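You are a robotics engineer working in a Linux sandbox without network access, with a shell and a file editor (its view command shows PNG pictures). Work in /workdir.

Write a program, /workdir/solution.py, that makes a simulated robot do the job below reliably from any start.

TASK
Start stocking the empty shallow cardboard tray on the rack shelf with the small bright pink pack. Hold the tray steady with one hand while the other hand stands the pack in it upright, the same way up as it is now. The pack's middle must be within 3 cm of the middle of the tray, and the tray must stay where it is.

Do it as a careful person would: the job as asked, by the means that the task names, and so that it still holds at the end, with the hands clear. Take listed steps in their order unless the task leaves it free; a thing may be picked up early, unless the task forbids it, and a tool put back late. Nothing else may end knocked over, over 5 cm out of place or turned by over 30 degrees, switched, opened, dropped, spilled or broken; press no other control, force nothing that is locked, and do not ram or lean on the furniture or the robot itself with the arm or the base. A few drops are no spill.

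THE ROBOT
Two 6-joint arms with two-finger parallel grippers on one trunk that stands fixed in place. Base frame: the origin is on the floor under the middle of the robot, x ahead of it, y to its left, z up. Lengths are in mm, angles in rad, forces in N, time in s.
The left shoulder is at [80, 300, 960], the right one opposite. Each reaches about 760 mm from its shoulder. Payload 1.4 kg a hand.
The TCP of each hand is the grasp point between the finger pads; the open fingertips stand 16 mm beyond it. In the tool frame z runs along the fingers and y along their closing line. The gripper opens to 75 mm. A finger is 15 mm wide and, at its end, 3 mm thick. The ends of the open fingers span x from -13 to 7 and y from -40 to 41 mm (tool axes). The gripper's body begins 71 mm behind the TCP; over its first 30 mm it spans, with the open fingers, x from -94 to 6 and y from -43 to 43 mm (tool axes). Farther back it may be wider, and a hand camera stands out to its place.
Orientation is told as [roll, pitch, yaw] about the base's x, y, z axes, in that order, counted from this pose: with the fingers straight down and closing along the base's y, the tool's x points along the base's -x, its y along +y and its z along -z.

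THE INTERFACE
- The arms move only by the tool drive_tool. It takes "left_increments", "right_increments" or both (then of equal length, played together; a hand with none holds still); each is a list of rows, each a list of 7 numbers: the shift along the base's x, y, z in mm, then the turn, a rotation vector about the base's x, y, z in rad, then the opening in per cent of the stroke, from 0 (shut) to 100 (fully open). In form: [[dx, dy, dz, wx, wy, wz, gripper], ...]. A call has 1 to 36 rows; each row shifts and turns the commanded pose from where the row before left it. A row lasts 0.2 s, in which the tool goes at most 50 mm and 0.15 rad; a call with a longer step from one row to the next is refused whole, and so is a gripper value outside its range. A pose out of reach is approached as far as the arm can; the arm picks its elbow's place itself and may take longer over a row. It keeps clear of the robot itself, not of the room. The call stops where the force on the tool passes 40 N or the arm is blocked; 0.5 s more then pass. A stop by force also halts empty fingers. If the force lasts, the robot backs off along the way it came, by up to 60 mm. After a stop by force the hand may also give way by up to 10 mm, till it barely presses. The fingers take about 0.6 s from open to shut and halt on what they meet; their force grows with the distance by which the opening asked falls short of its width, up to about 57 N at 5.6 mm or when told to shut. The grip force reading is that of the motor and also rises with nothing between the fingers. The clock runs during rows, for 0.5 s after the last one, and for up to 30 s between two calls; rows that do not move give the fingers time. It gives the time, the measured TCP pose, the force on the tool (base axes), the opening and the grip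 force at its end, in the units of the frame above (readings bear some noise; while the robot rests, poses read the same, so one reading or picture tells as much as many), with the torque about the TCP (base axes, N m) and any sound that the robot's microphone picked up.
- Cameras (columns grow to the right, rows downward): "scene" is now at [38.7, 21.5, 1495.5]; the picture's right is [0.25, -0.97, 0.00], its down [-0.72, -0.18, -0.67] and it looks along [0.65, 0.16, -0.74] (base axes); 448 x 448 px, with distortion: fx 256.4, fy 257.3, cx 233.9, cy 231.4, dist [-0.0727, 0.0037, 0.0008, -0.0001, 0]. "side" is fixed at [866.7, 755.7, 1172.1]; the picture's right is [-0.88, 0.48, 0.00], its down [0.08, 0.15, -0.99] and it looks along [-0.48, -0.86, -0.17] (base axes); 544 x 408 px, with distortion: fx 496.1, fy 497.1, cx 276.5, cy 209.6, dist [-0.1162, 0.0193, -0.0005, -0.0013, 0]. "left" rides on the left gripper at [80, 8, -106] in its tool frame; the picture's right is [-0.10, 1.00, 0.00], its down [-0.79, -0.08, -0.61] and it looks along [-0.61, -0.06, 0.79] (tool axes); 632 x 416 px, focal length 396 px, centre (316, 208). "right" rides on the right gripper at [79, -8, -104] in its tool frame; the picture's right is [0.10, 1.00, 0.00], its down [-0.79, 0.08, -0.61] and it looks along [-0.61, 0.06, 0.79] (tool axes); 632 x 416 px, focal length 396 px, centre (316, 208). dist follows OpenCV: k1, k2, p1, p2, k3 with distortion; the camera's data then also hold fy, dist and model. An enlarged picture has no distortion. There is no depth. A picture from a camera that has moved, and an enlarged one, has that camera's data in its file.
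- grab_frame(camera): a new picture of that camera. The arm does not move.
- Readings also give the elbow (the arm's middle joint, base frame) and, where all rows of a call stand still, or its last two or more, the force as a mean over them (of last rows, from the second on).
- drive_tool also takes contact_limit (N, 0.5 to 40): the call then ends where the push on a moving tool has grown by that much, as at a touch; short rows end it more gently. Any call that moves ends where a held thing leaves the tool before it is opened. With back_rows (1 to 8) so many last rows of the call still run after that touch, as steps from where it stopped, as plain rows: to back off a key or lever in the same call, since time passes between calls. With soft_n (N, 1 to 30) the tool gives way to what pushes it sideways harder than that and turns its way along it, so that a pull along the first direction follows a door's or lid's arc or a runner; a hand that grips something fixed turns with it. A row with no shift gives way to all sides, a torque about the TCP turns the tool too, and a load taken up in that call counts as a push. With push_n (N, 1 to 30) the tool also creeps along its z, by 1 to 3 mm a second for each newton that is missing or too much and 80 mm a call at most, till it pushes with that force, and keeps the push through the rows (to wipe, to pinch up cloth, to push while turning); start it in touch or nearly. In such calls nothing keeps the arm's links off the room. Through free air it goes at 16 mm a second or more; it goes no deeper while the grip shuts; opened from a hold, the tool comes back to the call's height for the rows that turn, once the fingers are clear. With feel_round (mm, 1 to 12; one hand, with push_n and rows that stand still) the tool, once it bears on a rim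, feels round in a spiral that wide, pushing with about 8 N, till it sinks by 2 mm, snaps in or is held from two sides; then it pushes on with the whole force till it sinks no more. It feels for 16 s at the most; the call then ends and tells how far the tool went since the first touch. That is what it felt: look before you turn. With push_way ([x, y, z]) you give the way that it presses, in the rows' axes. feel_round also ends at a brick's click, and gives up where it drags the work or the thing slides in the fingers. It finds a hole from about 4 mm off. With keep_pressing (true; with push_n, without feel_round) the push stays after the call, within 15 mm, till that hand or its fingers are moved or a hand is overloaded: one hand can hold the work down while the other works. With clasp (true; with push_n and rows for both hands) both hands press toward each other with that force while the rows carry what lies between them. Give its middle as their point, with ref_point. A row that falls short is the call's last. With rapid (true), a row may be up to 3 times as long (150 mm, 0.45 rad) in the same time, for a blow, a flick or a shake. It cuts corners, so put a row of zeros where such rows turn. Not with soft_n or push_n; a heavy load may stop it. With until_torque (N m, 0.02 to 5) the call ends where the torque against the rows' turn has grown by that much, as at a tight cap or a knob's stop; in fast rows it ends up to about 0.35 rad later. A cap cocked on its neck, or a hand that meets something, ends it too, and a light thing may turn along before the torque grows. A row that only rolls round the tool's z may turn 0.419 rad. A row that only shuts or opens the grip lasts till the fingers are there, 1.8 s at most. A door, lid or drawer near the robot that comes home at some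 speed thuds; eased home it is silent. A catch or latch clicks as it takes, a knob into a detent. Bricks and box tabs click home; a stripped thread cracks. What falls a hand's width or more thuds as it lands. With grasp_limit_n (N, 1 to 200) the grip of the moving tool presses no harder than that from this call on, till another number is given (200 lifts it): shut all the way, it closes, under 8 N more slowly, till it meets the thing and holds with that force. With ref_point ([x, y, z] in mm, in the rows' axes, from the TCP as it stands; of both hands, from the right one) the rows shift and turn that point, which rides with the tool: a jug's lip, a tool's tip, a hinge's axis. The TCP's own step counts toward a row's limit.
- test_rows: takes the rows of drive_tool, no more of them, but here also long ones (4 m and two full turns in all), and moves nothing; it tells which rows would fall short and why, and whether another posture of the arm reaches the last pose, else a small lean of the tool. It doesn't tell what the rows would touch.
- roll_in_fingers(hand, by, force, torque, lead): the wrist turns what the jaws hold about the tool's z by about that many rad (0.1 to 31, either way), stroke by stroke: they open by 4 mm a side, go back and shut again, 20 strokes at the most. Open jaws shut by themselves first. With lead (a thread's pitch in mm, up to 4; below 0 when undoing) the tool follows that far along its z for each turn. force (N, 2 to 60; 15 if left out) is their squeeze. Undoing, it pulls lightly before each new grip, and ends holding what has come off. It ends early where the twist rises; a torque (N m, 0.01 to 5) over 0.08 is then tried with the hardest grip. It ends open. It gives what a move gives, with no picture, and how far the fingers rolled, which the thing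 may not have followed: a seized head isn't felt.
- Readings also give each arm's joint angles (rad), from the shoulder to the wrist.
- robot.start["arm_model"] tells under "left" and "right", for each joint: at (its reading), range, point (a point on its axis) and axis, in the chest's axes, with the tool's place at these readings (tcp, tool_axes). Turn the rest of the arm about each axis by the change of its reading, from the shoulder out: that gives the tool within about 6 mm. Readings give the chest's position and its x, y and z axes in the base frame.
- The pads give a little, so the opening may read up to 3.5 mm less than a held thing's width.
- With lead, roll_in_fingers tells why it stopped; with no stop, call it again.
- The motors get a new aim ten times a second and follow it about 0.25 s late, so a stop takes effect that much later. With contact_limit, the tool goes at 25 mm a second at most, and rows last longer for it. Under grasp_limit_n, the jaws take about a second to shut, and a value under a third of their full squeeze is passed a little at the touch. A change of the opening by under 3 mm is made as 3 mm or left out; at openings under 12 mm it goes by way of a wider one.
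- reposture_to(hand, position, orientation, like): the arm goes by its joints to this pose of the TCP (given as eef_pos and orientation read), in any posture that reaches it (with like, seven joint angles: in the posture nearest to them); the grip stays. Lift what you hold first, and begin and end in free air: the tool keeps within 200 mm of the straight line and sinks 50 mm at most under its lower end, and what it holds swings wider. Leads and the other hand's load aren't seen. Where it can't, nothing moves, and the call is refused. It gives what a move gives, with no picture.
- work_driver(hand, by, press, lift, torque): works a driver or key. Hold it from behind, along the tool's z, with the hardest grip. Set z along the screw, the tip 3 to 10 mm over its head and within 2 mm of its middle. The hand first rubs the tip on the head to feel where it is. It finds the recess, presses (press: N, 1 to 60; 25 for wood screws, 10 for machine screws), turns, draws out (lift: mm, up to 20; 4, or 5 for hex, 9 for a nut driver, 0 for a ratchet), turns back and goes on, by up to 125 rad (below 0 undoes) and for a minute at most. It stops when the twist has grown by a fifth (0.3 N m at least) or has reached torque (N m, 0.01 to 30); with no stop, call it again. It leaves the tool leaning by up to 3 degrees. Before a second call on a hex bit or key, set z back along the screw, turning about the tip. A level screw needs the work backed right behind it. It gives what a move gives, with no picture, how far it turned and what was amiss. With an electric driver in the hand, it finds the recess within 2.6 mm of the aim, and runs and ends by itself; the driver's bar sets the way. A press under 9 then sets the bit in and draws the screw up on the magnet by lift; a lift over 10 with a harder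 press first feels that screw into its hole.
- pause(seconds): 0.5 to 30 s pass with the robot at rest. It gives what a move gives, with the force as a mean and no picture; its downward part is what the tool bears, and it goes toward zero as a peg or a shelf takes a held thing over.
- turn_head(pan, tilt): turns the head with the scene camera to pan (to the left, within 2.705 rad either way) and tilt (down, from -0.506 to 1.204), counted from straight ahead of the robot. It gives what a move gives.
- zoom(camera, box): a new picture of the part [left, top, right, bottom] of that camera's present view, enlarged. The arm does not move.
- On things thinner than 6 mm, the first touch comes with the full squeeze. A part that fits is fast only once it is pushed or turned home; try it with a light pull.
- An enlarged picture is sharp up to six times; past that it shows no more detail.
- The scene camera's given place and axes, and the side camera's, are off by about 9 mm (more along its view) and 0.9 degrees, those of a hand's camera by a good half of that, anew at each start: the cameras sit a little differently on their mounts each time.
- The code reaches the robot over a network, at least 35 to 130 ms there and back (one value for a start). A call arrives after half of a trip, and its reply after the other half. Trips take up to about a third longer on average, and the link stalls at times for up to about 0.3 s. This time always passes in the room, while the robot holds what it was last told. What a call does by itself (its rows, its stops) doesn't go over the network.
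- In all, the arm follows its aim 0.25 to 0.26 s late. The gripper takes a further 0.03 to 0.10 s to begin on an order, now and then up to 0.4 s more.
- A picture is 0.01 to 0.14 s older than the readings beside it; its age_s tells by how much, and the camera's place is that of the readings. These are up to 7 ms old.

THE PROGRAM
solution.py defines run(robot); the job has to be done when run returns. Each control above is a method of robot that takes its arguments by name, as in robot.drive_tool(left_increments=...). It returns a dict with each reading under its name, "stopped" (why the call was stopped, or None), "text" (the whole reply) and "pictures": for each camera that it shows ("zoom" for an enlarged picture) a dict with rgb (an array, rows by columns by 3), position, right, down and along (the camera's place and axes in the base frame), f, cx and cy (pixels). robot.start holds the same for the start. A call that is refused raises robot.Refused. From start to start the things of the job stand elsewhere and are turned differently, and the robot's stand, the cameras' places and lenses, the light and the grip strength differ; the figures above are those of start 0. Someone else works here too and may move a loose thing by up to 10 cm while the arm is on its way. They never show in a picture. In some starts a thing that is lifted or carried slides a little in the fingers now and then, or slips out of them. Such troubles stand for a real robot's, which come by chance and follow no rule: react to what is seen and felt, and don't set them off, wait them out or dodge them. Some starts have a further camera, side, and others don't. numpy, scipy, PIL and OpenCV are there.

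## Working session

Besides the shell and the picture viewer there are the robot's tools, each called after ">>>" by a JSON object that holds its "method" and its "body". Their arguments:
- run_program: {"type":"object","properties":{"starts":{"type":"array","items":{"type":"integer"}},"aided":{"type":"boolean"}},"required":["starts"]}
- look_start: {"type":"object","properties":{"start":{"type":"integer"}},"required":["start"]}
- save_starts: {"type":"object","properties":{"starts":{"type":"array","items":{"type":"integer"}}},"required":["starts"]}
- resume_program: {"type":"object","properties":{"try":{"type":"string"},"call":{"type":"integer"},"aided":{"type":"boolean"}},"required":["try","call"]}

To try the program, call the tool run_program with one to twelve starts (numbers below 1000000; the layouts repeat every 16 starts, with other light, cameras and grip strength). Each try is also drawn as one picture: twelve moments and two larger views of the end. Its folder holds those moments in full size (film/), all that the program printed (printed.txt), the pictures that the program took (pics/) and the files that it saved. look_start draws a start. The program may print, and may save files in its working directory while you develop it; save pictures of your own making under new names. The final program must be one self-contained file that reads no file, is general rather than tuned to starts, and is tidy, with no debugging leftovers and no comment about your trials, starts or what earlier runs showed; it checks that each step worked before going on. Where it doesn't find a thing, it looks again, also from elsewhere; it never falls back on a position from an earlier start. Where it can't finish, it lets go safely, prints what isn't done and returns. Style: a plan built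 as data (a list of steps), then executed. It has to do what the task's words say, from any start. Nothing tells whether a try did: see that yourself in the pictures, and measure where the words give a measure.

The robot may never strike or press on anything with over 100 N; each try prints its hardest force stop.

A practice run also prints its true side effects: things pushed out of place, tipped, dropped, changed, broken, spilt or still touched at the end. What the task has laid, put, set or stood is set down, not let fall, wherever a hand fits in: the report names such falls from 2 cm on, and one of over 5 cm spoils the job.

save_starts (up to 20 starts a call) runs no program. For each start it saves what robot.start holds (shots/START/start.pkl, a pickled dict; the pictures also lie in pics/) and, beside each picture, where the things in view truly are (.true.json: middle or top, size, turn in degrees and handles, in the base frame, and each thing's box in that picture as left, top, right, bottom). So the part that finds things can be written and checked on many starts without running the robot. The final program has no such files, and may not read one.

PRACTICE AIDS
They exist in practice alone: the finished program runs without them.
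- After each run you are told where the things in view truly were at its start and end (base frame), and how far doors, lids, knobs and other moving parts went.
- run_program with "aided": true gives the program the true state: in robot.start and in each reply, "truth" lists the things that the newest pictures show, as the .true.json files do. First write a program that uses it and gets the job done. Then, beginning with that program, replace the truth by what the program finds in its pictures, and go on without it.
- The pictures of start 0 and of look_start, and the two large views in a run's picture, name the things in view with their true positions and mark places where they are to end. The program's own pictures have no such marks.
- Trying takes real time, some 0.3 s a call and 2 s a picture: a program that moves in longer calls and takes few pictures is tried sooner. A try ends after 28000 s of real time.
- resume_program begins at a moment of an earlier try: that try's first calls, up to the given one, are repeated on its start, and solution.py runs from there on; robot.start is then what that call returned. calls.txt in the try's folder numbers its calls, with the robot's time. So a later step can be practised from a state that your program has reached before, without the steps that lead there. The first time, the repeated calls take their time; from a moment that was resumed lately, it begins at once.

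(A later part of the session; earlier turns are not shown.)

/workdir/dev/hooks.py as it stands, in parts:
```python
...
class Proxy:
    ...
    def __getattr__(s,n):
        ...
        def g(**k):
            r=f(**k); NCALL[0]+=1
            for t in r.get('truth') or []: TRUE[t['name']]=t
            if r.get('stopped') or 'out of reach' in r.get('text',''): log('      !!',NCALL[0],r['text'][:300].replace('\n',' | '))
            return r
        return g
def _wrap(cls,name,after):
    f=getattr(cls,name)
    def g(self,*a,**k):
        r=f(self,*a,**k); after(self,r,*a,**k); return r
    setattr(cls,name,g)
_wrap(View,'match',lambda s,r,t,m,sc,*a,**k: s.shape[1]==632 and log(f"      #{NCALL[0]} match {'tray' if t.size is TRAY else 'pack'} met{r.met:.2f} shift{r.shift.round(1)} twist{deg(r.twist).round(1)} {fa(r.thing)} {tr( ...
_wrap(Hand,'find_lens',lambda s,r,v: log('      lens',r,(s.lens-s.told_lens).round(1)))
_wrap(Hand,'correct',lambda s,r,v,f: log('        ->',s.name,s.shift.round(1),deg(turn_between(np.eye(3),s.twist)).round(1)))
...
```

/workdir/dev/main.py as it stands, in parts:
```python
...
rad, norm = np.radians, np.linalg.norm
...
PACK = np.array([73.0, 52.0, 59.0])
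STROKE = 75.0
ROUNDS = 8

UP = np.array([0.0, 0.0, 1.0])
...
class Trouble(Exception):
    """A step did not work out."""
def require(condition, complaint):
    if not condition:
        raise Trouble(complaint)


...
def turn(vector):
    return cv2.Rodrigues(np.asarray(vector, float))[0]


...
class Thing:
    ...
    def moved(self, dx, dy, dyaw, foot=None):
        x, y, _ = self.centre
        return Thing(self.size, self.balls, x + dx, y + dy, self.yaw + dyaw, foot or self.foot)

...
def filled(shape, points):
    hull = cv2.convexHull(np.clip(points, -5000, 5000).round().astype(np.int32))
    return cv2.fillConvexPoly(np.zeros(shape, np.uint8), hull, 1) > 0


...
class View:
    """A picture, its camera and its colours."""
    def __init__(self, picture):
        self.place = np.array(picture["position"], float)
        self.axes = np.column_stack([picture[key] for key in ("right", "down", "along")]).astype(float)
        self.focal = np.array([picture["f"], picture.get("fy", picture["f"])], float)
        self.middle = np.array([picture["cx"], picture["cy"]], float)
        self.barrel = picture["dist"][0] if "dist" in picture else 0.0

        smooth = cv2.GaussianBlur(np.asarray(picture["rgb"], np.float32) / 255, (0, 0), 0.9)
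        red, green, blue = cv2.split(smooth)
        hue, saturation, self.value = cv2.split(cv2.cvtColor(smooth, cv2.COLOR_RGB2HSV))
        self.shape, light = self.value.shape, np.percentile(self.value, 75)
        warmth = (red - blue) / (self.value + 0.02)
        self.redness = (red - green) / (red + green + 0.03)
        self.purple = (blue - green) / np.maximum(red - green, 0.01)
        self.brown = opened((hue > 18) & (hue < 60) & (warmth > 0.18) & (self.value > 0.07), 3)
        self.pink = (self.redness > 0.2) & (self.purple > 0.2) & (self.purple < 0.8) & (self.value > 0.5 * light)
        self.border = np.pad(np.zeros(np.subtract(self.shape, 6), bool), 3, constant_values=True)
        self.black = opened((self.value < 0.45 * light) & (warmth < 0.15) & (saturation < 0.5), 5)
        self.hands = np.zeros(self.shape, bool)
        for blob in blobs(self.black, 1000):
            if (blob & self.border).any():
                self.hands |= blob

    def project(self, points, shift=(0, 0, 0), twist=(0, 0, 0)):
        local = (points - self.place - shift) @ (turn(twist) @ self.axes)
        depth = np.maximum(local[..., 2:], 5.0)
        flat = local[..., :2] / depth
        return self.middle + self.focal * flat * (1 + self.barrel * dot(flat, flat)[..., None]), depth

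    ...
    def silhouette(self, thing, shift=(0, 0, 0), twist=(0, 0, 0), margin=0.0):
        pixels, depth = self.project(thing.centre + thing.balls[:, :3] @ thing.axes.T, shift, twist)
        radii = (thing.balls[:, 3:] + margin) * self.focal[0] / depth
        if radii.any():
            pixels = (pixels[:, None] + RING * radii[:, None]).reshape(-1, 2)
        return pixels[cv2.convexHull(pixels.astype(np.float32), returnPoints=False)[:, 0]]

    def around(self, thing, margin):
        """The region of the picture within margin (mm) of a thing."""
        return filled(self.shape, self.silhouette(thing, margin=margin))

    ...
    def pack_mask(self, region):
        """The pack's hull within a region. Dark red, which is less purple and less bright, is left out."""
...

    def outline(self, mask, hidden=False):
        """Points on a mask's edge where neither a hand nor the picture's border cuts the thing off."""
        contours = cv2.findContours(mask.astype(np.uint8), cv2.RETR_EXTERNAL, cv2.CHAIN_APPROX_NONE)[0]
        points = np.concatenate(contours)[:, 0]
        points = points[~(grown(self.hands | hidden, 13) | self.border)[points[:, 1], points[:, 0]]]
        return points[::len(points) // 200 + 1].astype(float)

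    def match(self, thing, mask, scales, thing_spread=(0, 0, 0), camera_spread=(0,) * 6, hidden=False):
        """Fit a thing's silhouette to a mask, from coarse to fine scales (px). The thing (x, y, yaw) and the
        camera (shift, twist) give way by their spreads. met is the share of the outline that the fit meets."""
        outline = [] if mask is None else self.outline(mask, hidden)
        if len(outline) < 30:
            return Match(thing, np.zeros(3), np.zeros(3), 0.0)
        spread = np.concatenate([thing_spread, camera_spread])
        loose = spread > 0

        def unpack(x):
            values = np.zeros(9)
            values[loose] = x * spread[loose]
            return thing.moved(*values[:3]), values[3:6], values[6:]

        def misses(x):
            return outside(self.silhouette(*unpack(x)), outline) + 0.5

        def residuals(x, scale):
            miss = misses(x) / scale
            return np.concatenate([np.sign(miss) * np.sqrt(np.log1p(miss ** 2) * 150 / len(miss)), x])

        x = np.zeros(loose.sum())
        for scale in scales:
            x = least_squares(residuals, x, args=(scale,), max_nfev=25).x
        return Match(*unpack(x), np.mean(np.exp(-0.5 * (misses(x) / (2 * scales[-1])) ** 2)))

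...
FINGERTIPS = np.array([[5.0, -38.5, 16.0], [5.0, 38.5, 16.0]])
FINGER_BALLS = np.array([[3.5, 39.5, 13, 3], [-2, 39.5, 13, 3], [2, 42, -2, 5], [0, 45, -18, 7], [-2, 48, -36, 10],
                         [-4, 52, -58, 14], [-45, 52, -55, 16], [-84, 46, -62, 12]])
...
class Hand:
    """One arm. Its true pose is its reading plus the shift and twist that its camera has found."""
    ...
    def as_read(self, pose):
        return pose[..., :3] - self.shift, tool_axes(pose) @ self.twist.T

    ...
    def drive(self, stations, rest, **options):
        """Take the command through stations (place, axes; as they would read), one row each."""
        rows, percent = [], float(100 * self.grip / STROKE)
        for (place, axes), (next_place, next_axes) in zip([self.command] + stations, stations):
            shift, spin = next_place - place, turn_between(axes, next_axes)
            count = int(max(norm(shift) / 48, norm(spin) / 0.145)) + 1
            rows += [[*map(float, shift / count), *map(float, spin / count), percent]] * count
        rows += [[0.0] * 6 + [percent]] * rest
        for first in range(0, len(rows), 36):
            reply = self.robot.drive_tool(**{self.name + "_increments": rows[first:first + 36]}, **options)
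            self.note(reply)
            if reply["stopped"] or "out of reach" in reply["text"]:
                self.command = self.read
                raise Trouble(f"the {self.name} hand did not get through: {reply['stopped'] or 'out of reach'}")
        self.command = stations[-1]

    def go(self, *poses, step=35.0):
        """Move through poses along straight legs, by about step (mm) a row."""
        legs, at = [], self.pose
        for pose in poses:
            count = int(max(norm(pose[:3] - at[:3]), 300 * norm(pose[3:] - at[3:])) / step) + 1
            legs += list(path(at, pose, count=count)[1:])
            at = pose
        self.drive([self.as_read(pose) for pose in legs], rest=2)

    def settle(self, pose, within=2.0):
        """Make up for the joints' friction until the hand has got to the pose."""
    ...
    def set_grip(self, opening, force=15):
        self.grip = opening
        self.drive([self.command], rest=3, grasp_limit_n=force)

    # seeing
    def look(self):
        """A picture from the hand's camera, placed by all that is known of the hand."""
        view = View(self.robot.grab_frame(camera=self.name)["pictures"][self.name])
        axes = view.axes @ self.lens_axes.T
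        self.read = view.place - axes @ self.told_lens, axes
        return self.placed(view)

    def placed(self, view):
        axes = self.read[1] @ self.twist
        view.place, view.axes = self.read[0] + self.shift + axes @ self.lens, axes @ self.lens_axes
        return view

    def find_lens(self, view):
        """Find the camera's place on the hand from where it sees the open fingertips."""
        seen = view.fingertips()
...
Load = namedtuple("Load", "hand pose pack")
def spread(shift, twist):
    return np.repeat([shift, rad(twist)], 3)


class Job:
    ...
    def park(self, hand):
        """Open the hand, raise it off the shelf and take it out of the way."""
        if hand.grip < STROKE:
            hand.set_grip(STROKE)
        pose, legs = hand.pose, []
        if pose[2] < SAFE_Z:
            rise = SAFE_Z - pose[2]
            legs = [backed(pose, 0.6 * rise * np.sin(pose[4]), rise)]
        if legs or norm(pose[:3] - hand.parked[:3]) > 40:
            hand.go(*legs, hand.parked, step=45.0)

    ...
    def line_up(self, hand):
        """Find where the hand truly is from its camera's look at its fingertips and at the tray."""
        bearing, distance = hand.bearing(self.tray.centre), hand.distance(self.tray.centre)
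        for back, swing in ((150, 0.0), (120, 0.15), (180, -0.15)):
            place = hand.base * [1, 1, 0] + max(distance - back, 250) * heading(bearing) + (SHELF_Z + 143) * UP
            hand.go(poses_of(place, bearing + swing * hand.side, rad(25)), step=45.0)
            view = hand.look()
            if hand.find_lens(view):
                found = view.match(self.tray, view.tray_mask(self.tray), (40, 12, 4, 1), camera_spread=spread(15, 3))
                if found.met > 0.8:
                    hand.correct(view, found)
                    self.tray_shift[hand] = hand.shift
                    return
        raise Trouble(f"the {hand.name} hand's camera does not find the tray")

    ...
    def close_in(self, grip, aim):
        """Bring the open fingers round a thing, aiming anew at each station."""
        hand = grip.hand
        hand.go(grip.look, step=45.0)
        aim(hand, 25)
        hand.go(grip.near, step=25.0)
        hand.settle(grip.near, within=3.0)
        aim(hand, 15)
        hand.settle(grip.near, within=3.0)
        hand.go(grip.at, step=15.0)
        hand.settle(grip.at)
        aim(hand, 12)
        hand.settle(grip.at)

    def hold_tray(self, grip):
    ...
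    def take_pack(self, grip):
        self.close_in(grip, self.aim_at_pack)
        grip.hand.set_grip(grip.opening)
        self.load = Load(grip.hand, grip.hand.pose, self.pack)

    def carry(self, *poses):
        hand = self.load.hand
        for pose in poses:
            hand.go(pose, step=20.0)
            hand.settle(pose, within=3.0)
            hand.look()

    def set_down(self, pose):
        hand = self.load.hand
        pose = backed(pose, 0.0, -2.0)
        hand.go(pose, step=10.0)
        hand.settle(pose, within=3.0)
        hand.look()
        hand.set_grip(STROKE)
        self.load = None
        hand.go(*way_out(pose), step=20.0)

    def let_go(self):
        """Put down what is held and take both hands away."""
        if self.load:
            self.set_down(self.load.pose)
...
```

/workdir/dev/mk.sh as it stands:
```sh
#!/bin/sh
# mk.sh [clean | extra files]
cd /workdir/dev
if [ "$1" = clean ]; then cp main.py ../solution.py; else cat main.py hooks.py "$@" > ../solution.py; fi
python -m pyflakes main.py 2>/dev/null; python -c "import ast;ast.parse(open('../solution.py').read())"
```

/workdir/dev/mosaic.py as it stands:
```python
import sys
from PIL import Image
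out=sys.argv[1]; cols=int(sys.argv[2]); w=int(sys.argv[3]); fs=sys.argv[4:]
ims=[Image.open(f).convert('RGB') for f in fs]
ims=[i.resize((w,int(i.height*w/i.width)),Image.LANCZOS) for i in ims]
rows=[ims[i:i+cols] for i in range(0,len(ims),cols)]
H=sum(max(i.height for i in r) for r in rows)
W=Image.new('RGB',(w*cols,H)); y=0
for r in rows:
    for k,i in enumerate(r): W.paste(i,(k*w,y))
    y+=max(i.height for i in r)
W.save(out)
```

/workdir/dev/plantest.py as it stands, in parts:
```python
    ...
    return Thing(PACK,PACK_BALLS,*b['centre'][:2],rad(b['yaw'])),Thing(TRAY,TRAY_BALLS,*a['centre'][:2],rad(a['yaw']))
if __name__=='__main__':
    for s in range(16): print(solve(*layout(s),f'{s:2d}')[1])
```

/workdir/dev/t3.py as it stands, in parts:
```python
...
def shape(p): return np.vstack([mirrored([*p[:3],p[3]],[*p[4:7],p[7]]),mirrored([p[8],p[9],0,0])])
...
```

View /workdir/dev/m.png

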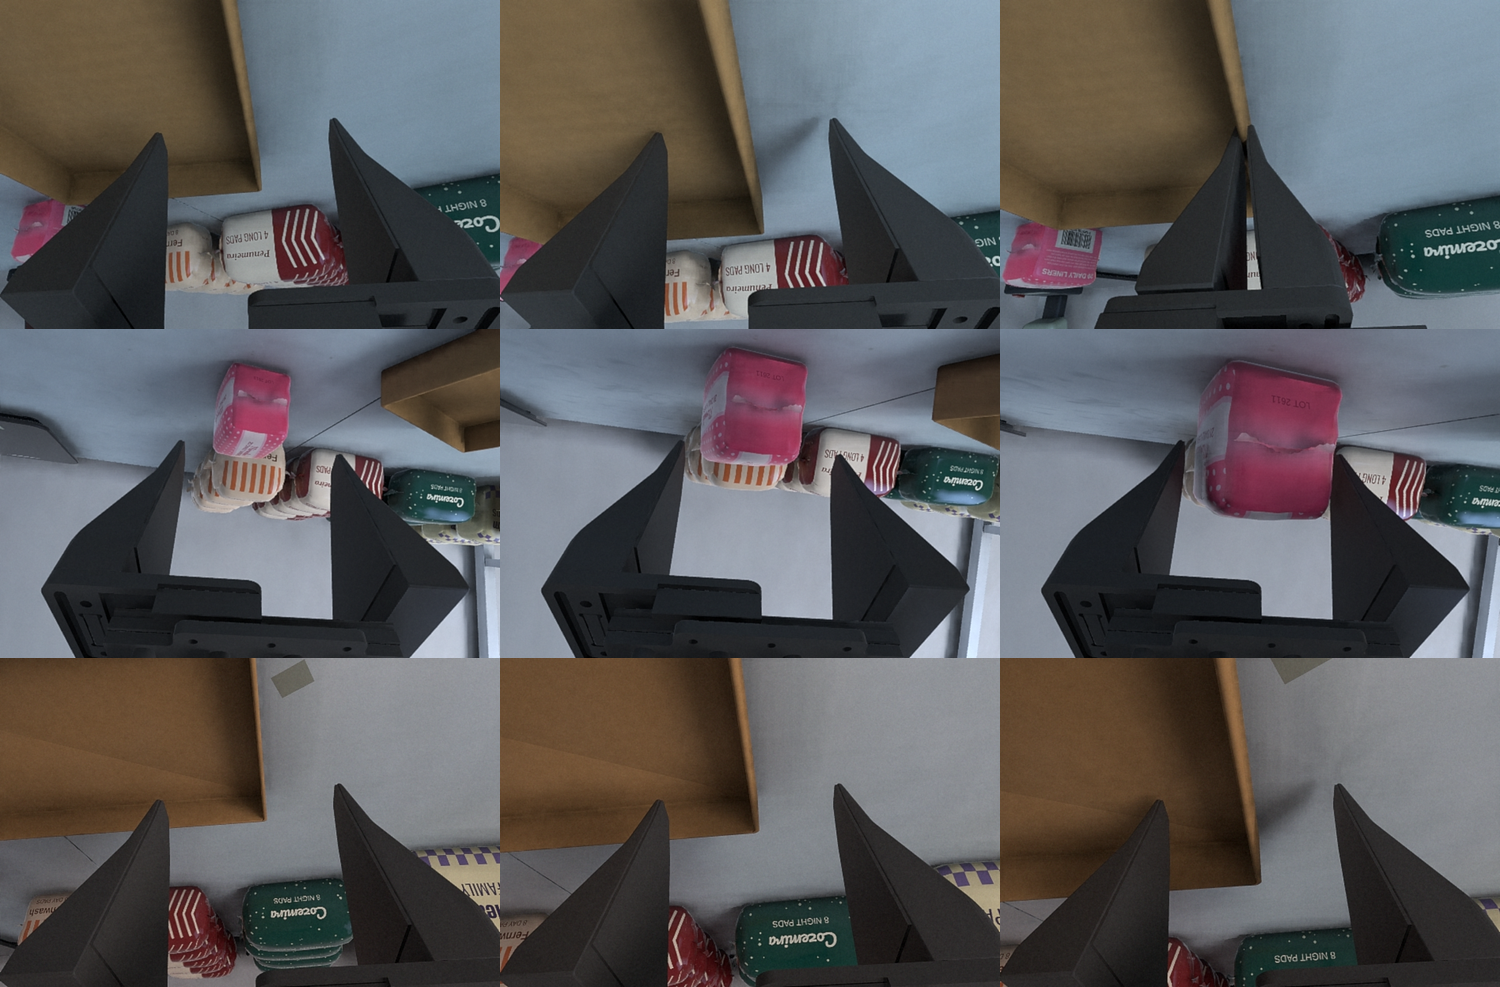

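```bash
cd /workdir && cat > solution.py <<'EOF'
def log(*a): print(*a,file=open('log.txt','a'))
def run(robot):
    def d(rows,**k):
        r=robot.drive_tool(right_increments=rows,**k)
        log(rows[0],len(rows),k,'->',r['time'],r['right_eef_pos'],r['right_opening'],r['right_grasp_force'],r['stopped'],[t['centre'] for t in r['truth'] if t['name']=='liner pack'])
    def pic():
        r=robot.grab_frame(camera='right'); log('   ',[t['centre'] for t in r['truth'] if t['name']=='liner pack'])
    g=42/.75
    d([[0,0,0,0,0,0,g]]*4,grasp_limit_n=15); pic()
    d([[0,0,0,0,0,0,g]]*4); pic()
    d([[-4,0,11,0,0,0,g]]*4); pic()
    d([[-10,0,0,0,0,0,g]]*4); pic()
    robot.pause(seconds=3); pic()
    d([[0,0,-10,0,0,0,g]]*4); pic()
    d([[0,0,0,0,0,0,100]]*4); pic()
EOF
```

```text
(no output)
```

>>> {"method": "resume_program", "body": {"try": "011_start0", "call": 49, "aided": true}}

```text
start 0: the program ran to its end; ended at 80 s after 14 calls; force stops 0; side effects: delivery tray is still touched; picture: runs/012_start0/film.png
truly, at the start (base frame, mm): cardboard tray middle [536.0, 116.0, 887.0], turned -18.0 degrees; liner pack middle [715.0, -93.0, 902.0], turned 1.0 degrees; delivery tray top [536.0, 116.0, 876.0], turned -18.0 degrees; black flask flip lid middle [494.0, -404.0, 532.0], turned to 0.5 degrees (shut 0.0, open 125.0); black flask lock ring middle [463.0, -379.0, 511.0], turned to 0.0 degrees (shut 0.0, open 120.0); black flask button middle [464.0, -380.0, 504.0], slid to -0.0 (shut 0.0, open 3.0); black flask head middle [493.0, -403.0, 504.0], turned -128.0 degrees
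truly, at the end (base frame, mm): cardboard tray middle [535.0, 116.0, 887.0], turned -19.0 degrees; liner pack middle [658.0, -95.0, 903.0]; delivery tray top [535.0, 116.0, 876.0], turned -19.0 degrees; day pad pack middle [860.0, -46.0, 914.0], turned -87.0 degrees; long pad pack middle [859.0, 97.0, 913.0], turned -92.0 degrees; day pad pack middle [931.0, -52.0, 913.0], turned -88.0 degrees; night pad pack middle [875.0, 292.0, 912.0], turned -87.0 degrees; long pad pack middle [914.0, 96.0, 913.0], turned -93.0 degrees; day pad pack middle [1000.0, -52.0, 913.0], turned -89.0 degrees; night pad pack middle [941.0, 284.0, 912.0], turned -89.0 degrees; long pad pack middle [969.0, 101.0, 913.0], turned -93.0 degrees; family pad pack middle [819.0, 489.0, 924.0], turned -93.0 degrees; long pad pack middle [1024.0, 96.0, 913.0], turned -93.0 degrees; day pad pack middle [1071.0, -46.0, 913.0], turned -88.0 degrees; night pad pack middle [1007.0, 291.0, 913.0], turned -89.0 degrees; family pad pack middle [901.0, 490.0, 924.0], turned -91.0 degrees
truly, parts that move: black flask flip lid turns from 0 (shut) to 125 (open) degrees: 0.5 at the start, 0.5 to 0.5 on the way, 0.5 at the end; black flask lock ring turns from 0 (shut) to 120 (open) degrees: 0 at the start, 0 to 0 on the way, 0 at the end; black flask button slides from 0 (shut) to 3 (open) mm: -0 at the start, -0 to -0 on the way, -0 at the end
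```

```bash
cd /workdir && cat runs/012_start0/log.txt; python dev/mosaic.py dev/m.png 3 450 $(ls runs/012_start0/pics/*right.png | tail -7 | head -6)
```

```text
[0, 0, 0, 0, 0, 0, 56.0] 4 {'grasp_limit_n': 15} -> 68.8 [712.9, -89.8, 913.7] 41.6 4.7 stopped in row 2 (right hand): the held thing left the tool; the commanded pose is now the measured one [[716.0, -90.0, 903.0]]
    [[716.0, -91.0, 903.0]]
[0, 0, 0, 0, 0, 0, 56.0] 4 {} -> 70.3 [712.9, -89.8, 913.8] 41.6 3.8 None [[716.0, -91.0, 903.0]]
    [[716.0, -91.0, 903.0]]
[-4, 0, 11, 0, 0, 0, 56.0] 4 {} -> 71.8 [698.1, -91.2, 943.2] 41.6 4.5 None [[702.0, -94.0, 932.0]]
    [[702.0, -94.0, 932.0]]
[-10, 0, 0, 0, 0, 0, 56.0] 4 {} -> 73.3 [655.9, -92.2, 945.5] 41.6 3.4 None [[659.0, -94.0, 934.0]]
    [[659.0, -94.0, 934.0]]
    [[659.0, -94.0, 934.0]]
[0, 0, -10, 0, 0, 0, 56.0] 4 {} -> 78.6 [654.9, -91.5, 917.9] 41.6 3.4 None [[658.0, -94.0, 907.0]]
    [[658.0, -94.0, 907.0]]
[0, 0, 0, 0, 0, 0, 100] 4 {} -> 80.3 [655.1, -91.2, 917.7] 74.5 0.1 None [[658.0, -95.0, 903.0]]
    [[658.0, -95.0, 903.0]]
```

View /workdir/dev/m.png

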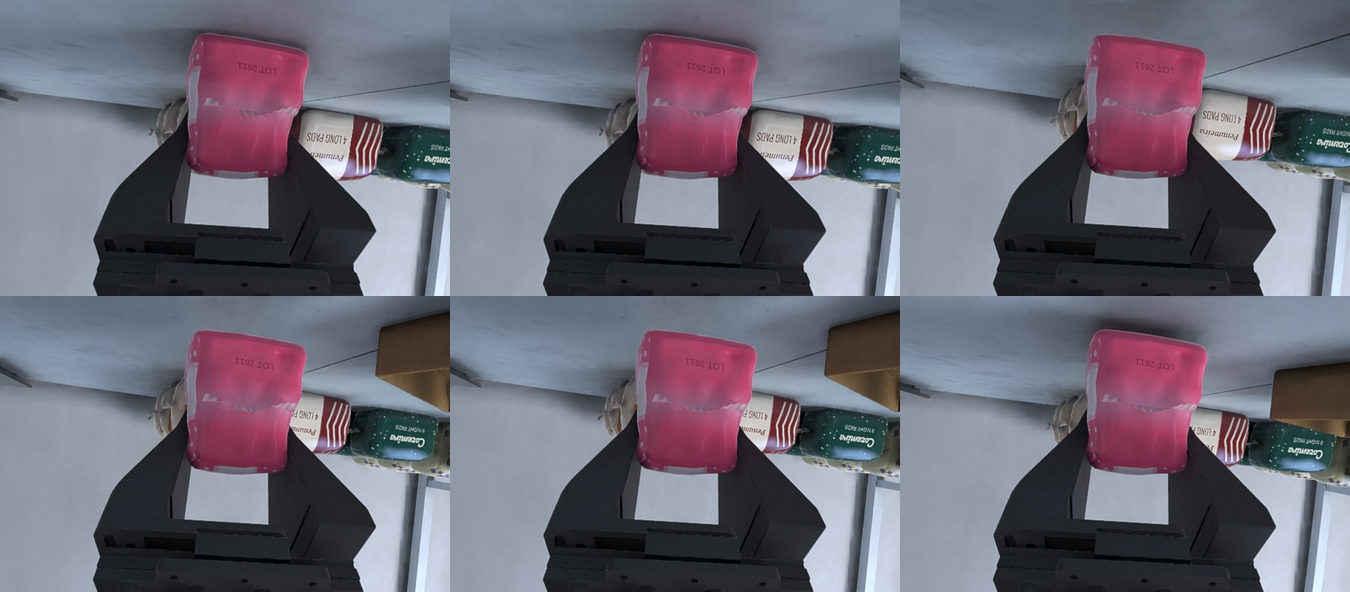

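```bash
cd /workdir/dev && cat > off.py <<'EOF'
import json, cv2, numpy as np
from main import *
def load(f):
    p=json.load(open(f.replace('.png','.json'))); p['rgb']=cv2.imread(f)[...,::-1].copy(); return p
def masks(f):
    p=load(f); v=View(p); im=p['rgb'].copy()
    for m,c in ((v.brown,(255,255,0)),(v.hands,(0,255,255)),(v.pink,(0,255,0))):
        cv2.drawContours(im,cv2.findContours(m.astype(np.uint8),cv2.RETR_LIST,cv2.CHAIN_APPROX_NONE)[0],-1,c,1)
    return im
if __name__=='__main__':
    import sys
    ims=[masks(f) for f in sys.argv[1:]]
    while len(ims)%2: ims.append(ims[0]*0)
    cv2.imwrite('m.png',np.vstack([np.hstack(ims[i:i+2]) for i in range(0,len(ims),2)])[...,::-1])
EOF
python off.py ../runs/011_start13/pics/024_left.png ../runs/011_start0/pics/037_left.png ../runs/011_start0/pics/054_right.png $(ls ../runs/012_start0/pics/*right.png | tail -3 | head -1)
```

```text
(no output)
```

View /workdir/dev/m.png

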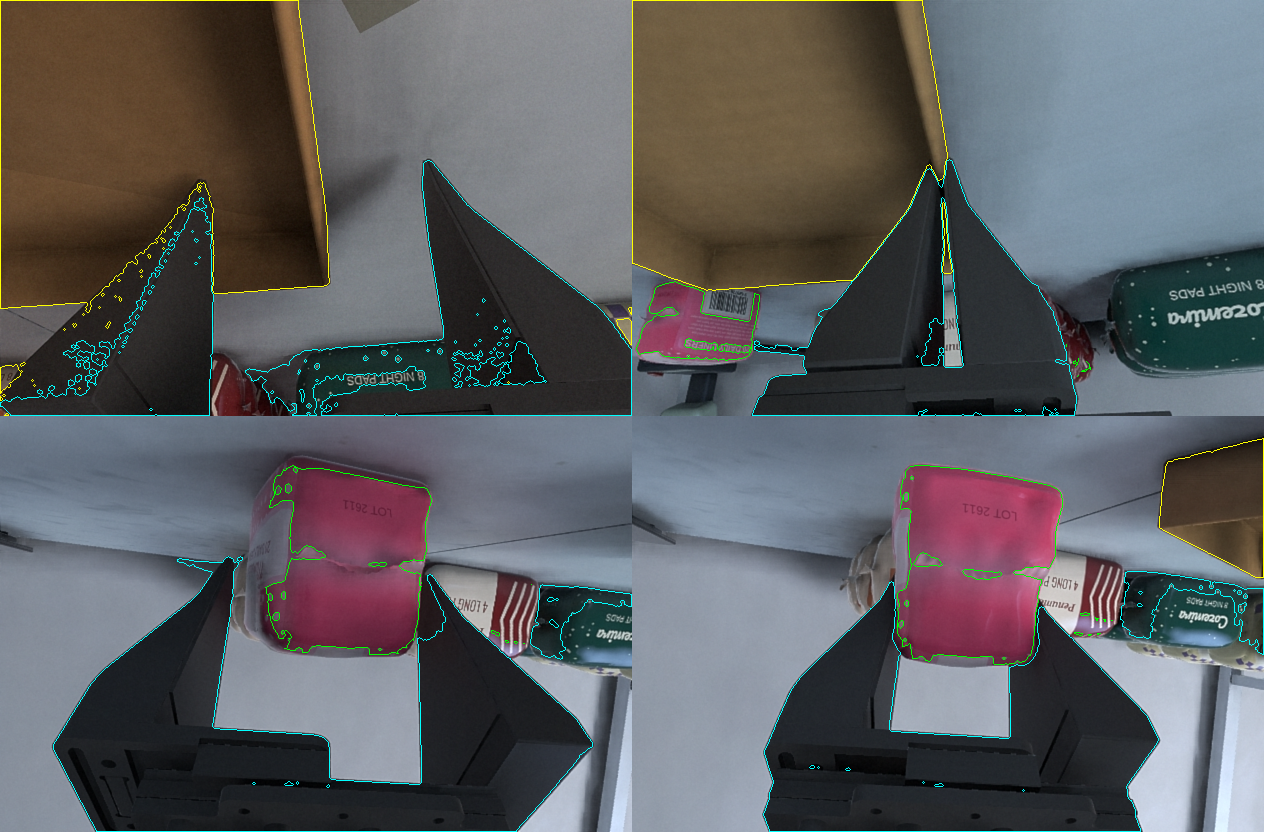

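```bash
cd /workdir/dev && cat > t5.py <<'EOF'
from off import *
import pickle
FINGER=np.array([[x,y,z] for x,z,t in ((7,17,4),(-5,17,4),(7,-60,26),(-94,-55,26),(-40,-22,16)) for y in (0,t)],float)
ims=[]
for s,f,name,op,off in ((0,'../runs/011_start0/pics/054_right.png','right',74.5,[-0.9,-5.3,-11]),(0,'../runs/011_start0/pics/037_left.png','left',2.5,[-4.9,2,4]),(13,'../runs/011_start13/pics/024_left.png','left',75,[-4.5,-.3,9.6]),(0,sorted(__import__('glob').glob('../runs/012_start0/pics/*right.png'))[-3],'right',41.6,[-0.9,-5.3,-11])):
    class Rb: start=pickle.load(open(f'../shots/{s}/start.pkl','rb'))
    h=Hand(Rb,name); p=load(f); v=View(p); v.place=h.told_lens+off; v.axes=h.lens_axes; im=p['rgb'].copy()
    for sg in (1,-1):
        px=v.project((FINGER+[0,op/2,0])*[1,sg,1])[0]; cv2.polylines(im,[cv2.convexHull(px.round().astype(np.int32))],True,(0,255,0))
        for q in px: cv2.circle(im,tuple(q.round().astype(int).tolist()),2,(255,0,0))
    ims.append(im)
cv2.imwrite('m.png',np.vstack([np.hstack(ims[i:i+2]) for i in range(0,len(ims),2)])[...,::-1])
EOF
python t5.py
```

```text
(no output)
```

View /workdir/dev/m.png

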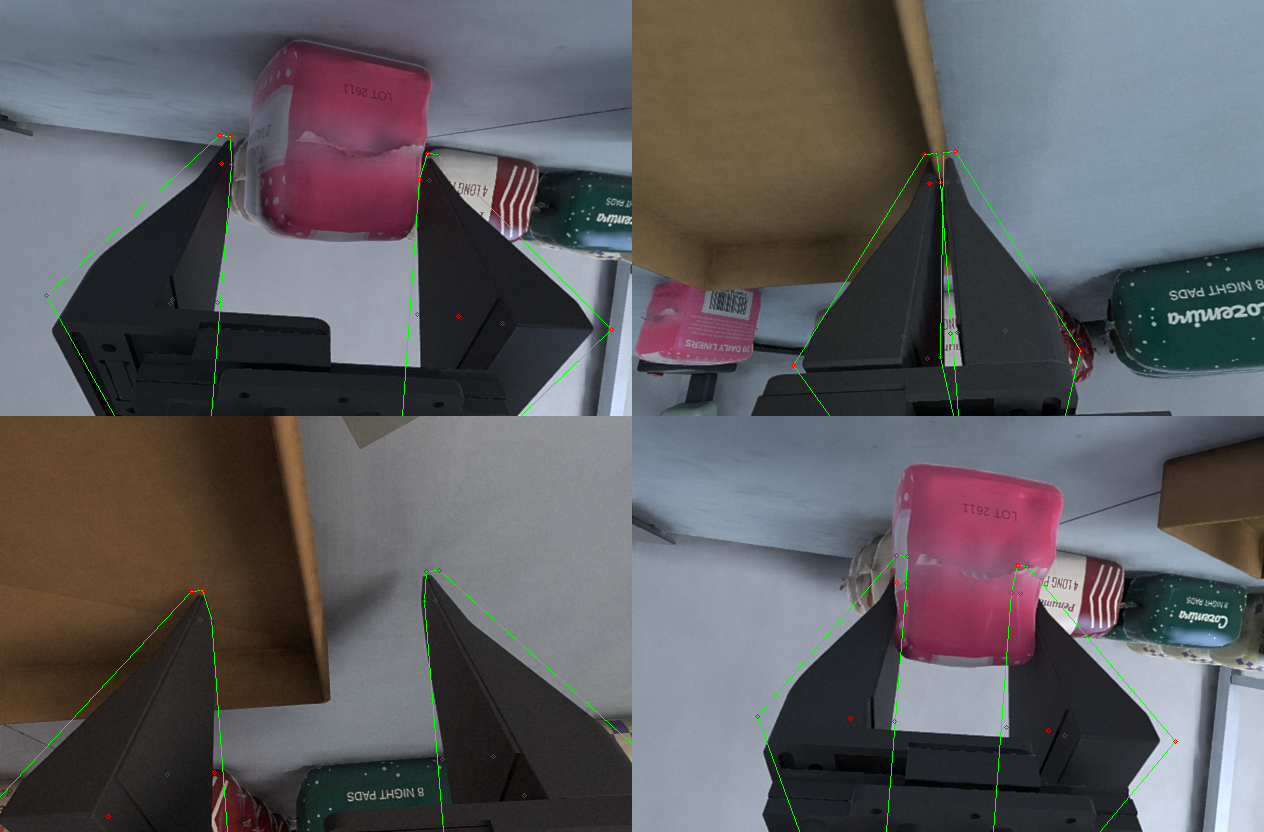

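```bash
cd /workdir && python - <<'EOF'
s=open('dev/main.py').read()
def rep(a,b,n=1):
    global s
    assert s.count(a)>=1,a
    s=s.replace(a,b)
rep('''        self.hands = np.zeros(self.shape, bool)
''','''        self.hands, self.fingers = np.zeros((2, *self.shape), bool)
''')
rep("def outline(self, mask, hidden=False):","def outline(self, mask):")
rep("self.hands | hidden","self.hands | self.fingers")
rep(", camera_spread=(0,) * 6, hidden=False):",", camera_spread=(0,) * 6):")
rep("self.outline(mask, hidden)","self.outline(mask)")
rep('''FINGER_BALLS = np''','''FINGER_CORNERS = np.array([[x, y, z] for x, z, thick in ((7, 17, 4), (-5, 17, 4), (7, -60, 26), (-94, -55, 26))
                           for y in (0, thick)], float)
FINGER_BALLS = np''')
rep('''axes @ self.lens, axes @ self.lens_axes
        return view
''','''axes @ self.lens, axes @ self.lens_axes
        fingers = [(FINGER_CORNERS + [0, self.opening / 2, 0]) * [1, side, 1] - self.lens for side in (1, -1)]
        view.fingers = np.any([filled(view.shape, view.project(view.place + f @ axes.T)[0]) for f in fingers], 0)
        return view
''')
rep('''        """Take the command through stations (place, axes; as they would read), one row each."""''','''        """Take the command through stations (place, axes; as they would read), one row each.
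        False where the gripper ends the call for a lost load: with a soft load, only a look tells if it is."""''')
rep('''                self.command = self.read
                raise Trouble(f"the {self.name} hand did not get through: {reply['stopped'] or 'out of reach'}")
        self.command = stations[-1]
''','''                self.command, why = self.read, reply["stopped"] or "out of reach"
                require("left the tool" in why, f"the {self.name} hand did not get through: {why}")
                return False
        self.command = stations[-1]
        return True
''')
rep("        self.drive([self.as_read(pose) for pose in legs], rest=2)","        return self.drive([self.as_read(pose) for pose in legs], rest=2)")
rep('''        self.drive([self.command], rest=3, grasp_limit_n=force)
''','''        if not self.drive([self.command], rest=3, grasp_limit_n=force):
            self.drive([self.command], rest=3)
''')
rep('''        self.load = Load(grip.hand, grip.hand.pose, self.pack)

    def carry(self, *poses):
        hand = self.load.hand
        for pose in poses:
            hand.go(pose, step=20.0)
            hand.settle(pose, within=3.0)
            hand.look()
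''','''        self.load = Load(grip.hand, grip.hand.pose, self.pack)
        self.check_load()

    def check_load(self):
        hand, gripped, pack = self.load
        view, pose = hand.look(), hand.pose
        spin = pose[3] - gripped[3]
        centre = pose[:3] + turn(spin * UP) @ (pack.centre - gripped[:3])
        pack = pack.moved(*(centre - pack.centre)[:2], spin, centre[2] - PACK[2] / 2)
        found = view.match(pack, view.pack_mask(view.around(pack, 40)), (30, 8, 3), camera_spread=spread(10, 2))
        require(found.met > 0.5 and norm(found.shift) < 25, "the pack has slipped out of the fingers")

    def carry(self, *poses):
        hand = self.load.hand
        for pose in poses:
            for _ in range(4):
                if hand.go(pose, step=20.0):
                    break
                self.check_load()
            hand.settle(pose, within=3.0)
            self.check_load()
''')
rep('''        hand.look()
        hand.set_grip(STROKE)''','''        hand.set_grip(STROKE)''')
rep('''        aim(hand, 12)
        hand.settle(grip.at)
''','''        aim(hand, 12)
        hand.settle(grip.at, within=3.0)
''')
open('dev/main.py','w').write(s)

s=open('dev/hooks.py').read()
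s=s.replace("_wrap(Hand,'find_lens'",'''def _overlay(v,r,t,m,*a,**k):
    if v.shape[1]!=632: return
    im=v.rgb.copy()
    cv2.polylines(im,[v.silhouette(t).round().astype(np.int32)],True,(0,0,255))
    cv2.polylines(im,[v.silhouette(r.thing,r.shift,r.twist).round().astype(np.int32)],True,(0,255,0))
    for x in (v.outline(m).astype(int) if m is not None else []): cv2.circle(im,tuple(x.tolist()),1,(255,255,0))
    cv2.putText(im,str(NCALL[0]),(5,20),0,.7,(255,255,255),2); cv2.imwrite(f'fit_{NCALL[0]:03d}.jpg',im[...,::-1])
_wrap(View,'match',_overlay)
_wrap(View,'__init__',lambda s,r,p: setattr(s,'rgb',np.ascontiguousarray(p['rgb'])))
_wrap(Hand,'find_lens\'''')
s=s.replace("r['text'][:300].replace('\\n',' | ')","r['stopped'] or 'out of reach'")
s=s.replace("r=f(**k); NCALL[0]+=1","r=f(**k); NCALL[0]+=1\n            if 'sound' in r.get('text',''): log('      sound',NCALL[0],[l for l in r['text'].split('\\n') if 'sound' in l])")
open('dev/hooks.py','w').write(s)
EOF
dev/mk.sh; sed -i 's/^ROUNDS = 8/ROUNDS = 4/' solution.py
```

```text
(no output)
```

>>> {"method": "run_program", "body": {"starts": [0,13,3,5], "aided": true}}

```text
start 0: the program ran to its end; ended at 80 s after 53 calls; force stops 0; side effects: none; picture: runs/013_start0/film.png
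truly, at the start (base frame, mm): cardboard tray middle [536.0, 116.0, 887.0], turned -18.0 degrees; liner pack middle [715.0, -93.0, 902.0], turned 1.0 degrees; delivery tray top [536.0, 116.0, 876.0], turned -18.0 degrees; black flask flip lid middle [494.0, -404.0, 532.0], turned to 0.5 degrees (shut 0.0, open 125.0); black flask lock ring middle [463.0, -379.0, 511.0], turned to 0.0 degrees (shut 0.0, open 120.0); black flask button middle [464.0, -380.0, 504.0], slid to -0.0 (shut 0.0, open 3.0); black flask head middle [493.0, -403.0, 504.0], turned -128.0 degrees
truly, at the end (base frame, mm): cardboard tray middle [534.0, 114.0, 887.0], turned -19.0 degrees; liner pack middle [524.0, 105.0, 907.0]; delivery tray top [534.0, 114.0, 876.0], turned -19.0 degrees
truly, parts that move: black flask flip lid turns from 0 (shut) to 125 (open) degrees: 0.5 at the start, 0.5 to 0.5 on the way, 0.5 at the end; black flask lock ring turns from 0 (shut) to 120 (open) degrees: 0 at the start, 0 to 0 on the way, 0 at the end; black flask button slides from 0 (shut) to 3 (open) mm: -0 at the start, -0 to -0 on the way, -0 at the end
The pack stands in the middle of the tray.

start 13: the program ran to its end; ended at 86 s after 59 calls; force stops 0; side effects: none; picture: runs/013_start13/film.png
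truly, at the start (base frame, mm): cardboard tray middle [525.0, 88.0, 887.0], turned 89.0 degrees; liner pack middle [664.0, -133.0, 902.0], turned -179.0 degrees; delivery tray top [525.0, 88.0, 876.0], turned 89.0 degrees; black flask flip lid middle [444.0, -404.0, 532.0], turned to 0.5 degrees (shut 0.0, open 125.0); black flask lock ring middle [413.0, -379.0, 511.0], turned to 0.0 degrees (shut 0.0, open 120.0); black flask button middle [414.0, -380.0, 504.0], slid to -0.0 (shut 0.0, open 3.0); black flask head middle [443.0, -403.0, 504.0], turned -128.0 degrees; green flask flip lid middle [442.0, -508.0, 527.0], turned to 0.6 degrees (shut 0.0, open 125.0); green flask lock ring middle [412.0, -491.0, 507.0], turned to 0.0 degrees (shut 0.0, open 120.0); green flask button middle [413.0, -491.0, 500.0], slid to -0.0 (shut 0.0, open 3.0)
truly, at the end (base frame, mm): cardboard tray middle [526.0, 90.0, 887.0], turned 89.0 degrees; liner pack middle [524.0, 85.0, 907.0]; delivery tray top [526.0, 90.0, 876.0], turned 89.0 degrees
truly, parts that move: black flask flip lid turns from 0 (shut) to 125 (open) degrees: 0.5 at the start, 0.5 to 0.5 on the way, 0.5 at the end; black flask lock ring turns from 0 (shut) to 120 (open) degrees: 0 at the start, 0 to 0 on the way, 0 at the end; black flask button slides from 0 (shut) to 3 (open) mm: -0 at the start, -0 to -0 on the way, -0 at the end; green flask flip lid turns from 0 (shut) to 125 (open) degrees: 0.6 at the start, 0.6 to 0.6 on the way, 0.6 at the end; green flask lock ring turns from 0 (shut) to 120 (open) degrees: 0 at the start, 0 to 0 on the way, 0 at the end; green flask button slides from 0 (shut) to 3 (open) mm: -0 at the start, -0 to -0 on the way, -0 at the end; bench scale tare button slides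 from 0 (shut) to 2 (open) mm: -0 at the start, -0 to -0 on the way, -0 at the end
The pack stands in the middle of the tray.

start 3: the program ran to its end; ended at 54 s after 43 calls; force stops 0; side effects: none; picture: runs/013_start3/film.png
truly, at the start (base frame, mm): cardboard tray middle [443.0, 13.0, 887.0], turned 73.0 degrees; liner pack middle [630.0, -51.0, 902.0], turned 144.0 degrees; delivery tray top [443.0, 13.0, 876.0], turned 73.0 degrees; black flask flip lid middle [444.0, -404.0, 532.0], turned to 0.5 degrees (shut 0.0, open 125.0); black flask lock ring middle [413.0, -379.0, 511.0], turned to 0.0 degrees (shut 0.0, open 120.0); black flask button middle [414.0, -380.0, 504.0], slid to -0.0 (shut 0.0, open 3.0); black flask head middle [443.0, -403.0, 504.0], turned -128.0 degrees; green flask flip lid middle [442.0, -508.0, 527.0], turned to 0.6 degrees (shut 0.0, open 125.0); green flask lock ring middle [412.0, -491.0, 507.0], turned to 0.0 degrees (shut 0.0, open 120.0); green flask button middle [413.0, -491.0, 500.0], slid to -0.0 (shut 0.0, open 3.0)
truly, at the end (base frame, mm): cardboard tray middle [443.0, 13.0, 887.0], turned 73.0 degrees; liner pack middle [630.0, -51.0, 902.0], turned 144.0 degrees; delivery tray top [443.0, 13.0, 876.0], turned 73.0 degrees
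truly, parts that move: black flask flip lid turns from 0 (shut) to 125 (open) degrees: 0.5 at the start, 0.5 to 0.5 on the way, 0.5 at the end; black flask lock ring turns from 0 (shut) to 120 (open) degrees: 0 at the start, 0 to 0 on the way, 0 at the end; black flask button slides from 0 (shut) to 3 (open) mm: -0 at the start, -0 to -0 on the way, -0 at the end; green flask flip lid turns from 0 (shut) to 125 (open) degrees: 0.6 at the start, 0.6 to 0.6 on the way, 0.6 at the end; green flask lock ring turns from 0 (shut) to 120 (open) degrees: 0 at the start, 0 to 0 on the way, 0 at the end; green flask button slides from 0 (shut) to 3 (open) mm: -0 at the start, -0 to -0 on the way, -0 at the end
lining up the left hand: the left hand's camera does not find the tray
lining up the left hand: the left hand's camera does not find the tray
lining up the left hand: the left hand's camera does not find the tray
lining up the left hand: the left hand's camera does not find the tray
Not done: the pack does not stand in the middle of the tray.

start 5: the program crashed; ended at 45 s after 23 calls; force stops 0; side effects: none; picture: runs/013_start5/film.png
truly, at the start (base frame, mm): cardboard tray middle [479.0, 18.0, 887.0], turned 156.0 degrees; liner pack middle [717.0, -39.0, 902.0], turned -9.0 degrees; delivery tray top [479.0, 18.0, 876.0], turned 156.0 degrees; black flask flip lid middle [444.0, -454.0, 532.0], turned to 0.5 degrees (shut 0.0, open 125.0); black flask lock ring middle [413.0, -429.0, 511.0], turned to 0.0 degrees (shut 0.0, open 120.0); black flask button middle [414.0, -430.0, 504.0], slid to -0.0 (shut 0.0, open 3.0); black flask head middle [443.0, -453.0, 504.0], turned -128.0 degrees
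truly, at the end (base frame, mm): cardboard tray middle [479.0, 18.0, 887.0], turned 156.0 degrees; liner pack middle [717.0, -39.0, 902.0], turned -9.0 degrees; delivery tray top [479.0, 18.0, 876.0], turned 156.0 degrees
truly, parts that move: black flask flip lid turns from 0 (shut) to 125 (open) degrees: 0.5 at the start, 0.5 to 0.5 on the way, 0.5 at the end; black flask lock ring turns from 0 (shut) to 120 (open) degrees: 0 at the start, 0 to 0 on the way, 0 at the end; black flask button slides from 0 (shut) to 3 (open) mm: -0 at the start, -0 to -0 on the way, -0 at the end
pinching the pack: the right hand did not get through: out of reach
Traceback (most recent call last):
  File "solution.py", line 867, in run
    execute(working_plan(job))
    ~~~~~~~^^^^^^^^^^^^^^^^^^^
  File "solution.py", line 922, in execute
    try: _execute([st])
         ~~~~~~~~^^^^^^
  File "solution.py", line 855, in execute
    raise Trouble(f"{step.name}: {trouble}") from None
<run_path>.Trouble: pinching the pack: the right hand did not get through: out of reach

During handling of the above exception, another exception occurred:

Traceback (most recent call last):
  File "solution.py", line 926, in run
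    try: _run(Proxy(robot))
         ~~~~^^^^^^^^^^^^^^
  File "solution.py", line 870, in run
    job.let_go()
    ~~~~~~~~~~^^
  File "solution.py", line 812, in let_go
    self.park(hand)
    ~~~~~~~~~^^^^^^
  File "solution.py", line 714, in park
    hand.go(*legs, hand.parked, step=45.0)
    ~~~~~~~^^^^^^^^^^^^^^^^^^^^^^^^^^^^^^^
  File "solution.py", line 451, in go
    return self.drive([self.as_read(pose) for pose in legs], rest=2)
           ~~~~~~~~~~^^^^^^^^^^^^^^^^^^^^^^^^^^^^^^^^^^^^^^^^^^^^^^^
  File "solution.py", line 439, in drive
    require("left the tool" in why, f"the {self.name} hand did not get through: {why}")
    ~~~~~~~^^^^^^^^^^^^^^^^^^^^^^^^^^^^^^^^^^^^^^^^^^^^^^^^^^^^^^^^^^^^^^^^^^^^^^^^^^^^
  File "solution.py", line 37, in require
    raise Trouble(complaint)
<run_path>.Trouble: the right hand did not get through: out of reach
```

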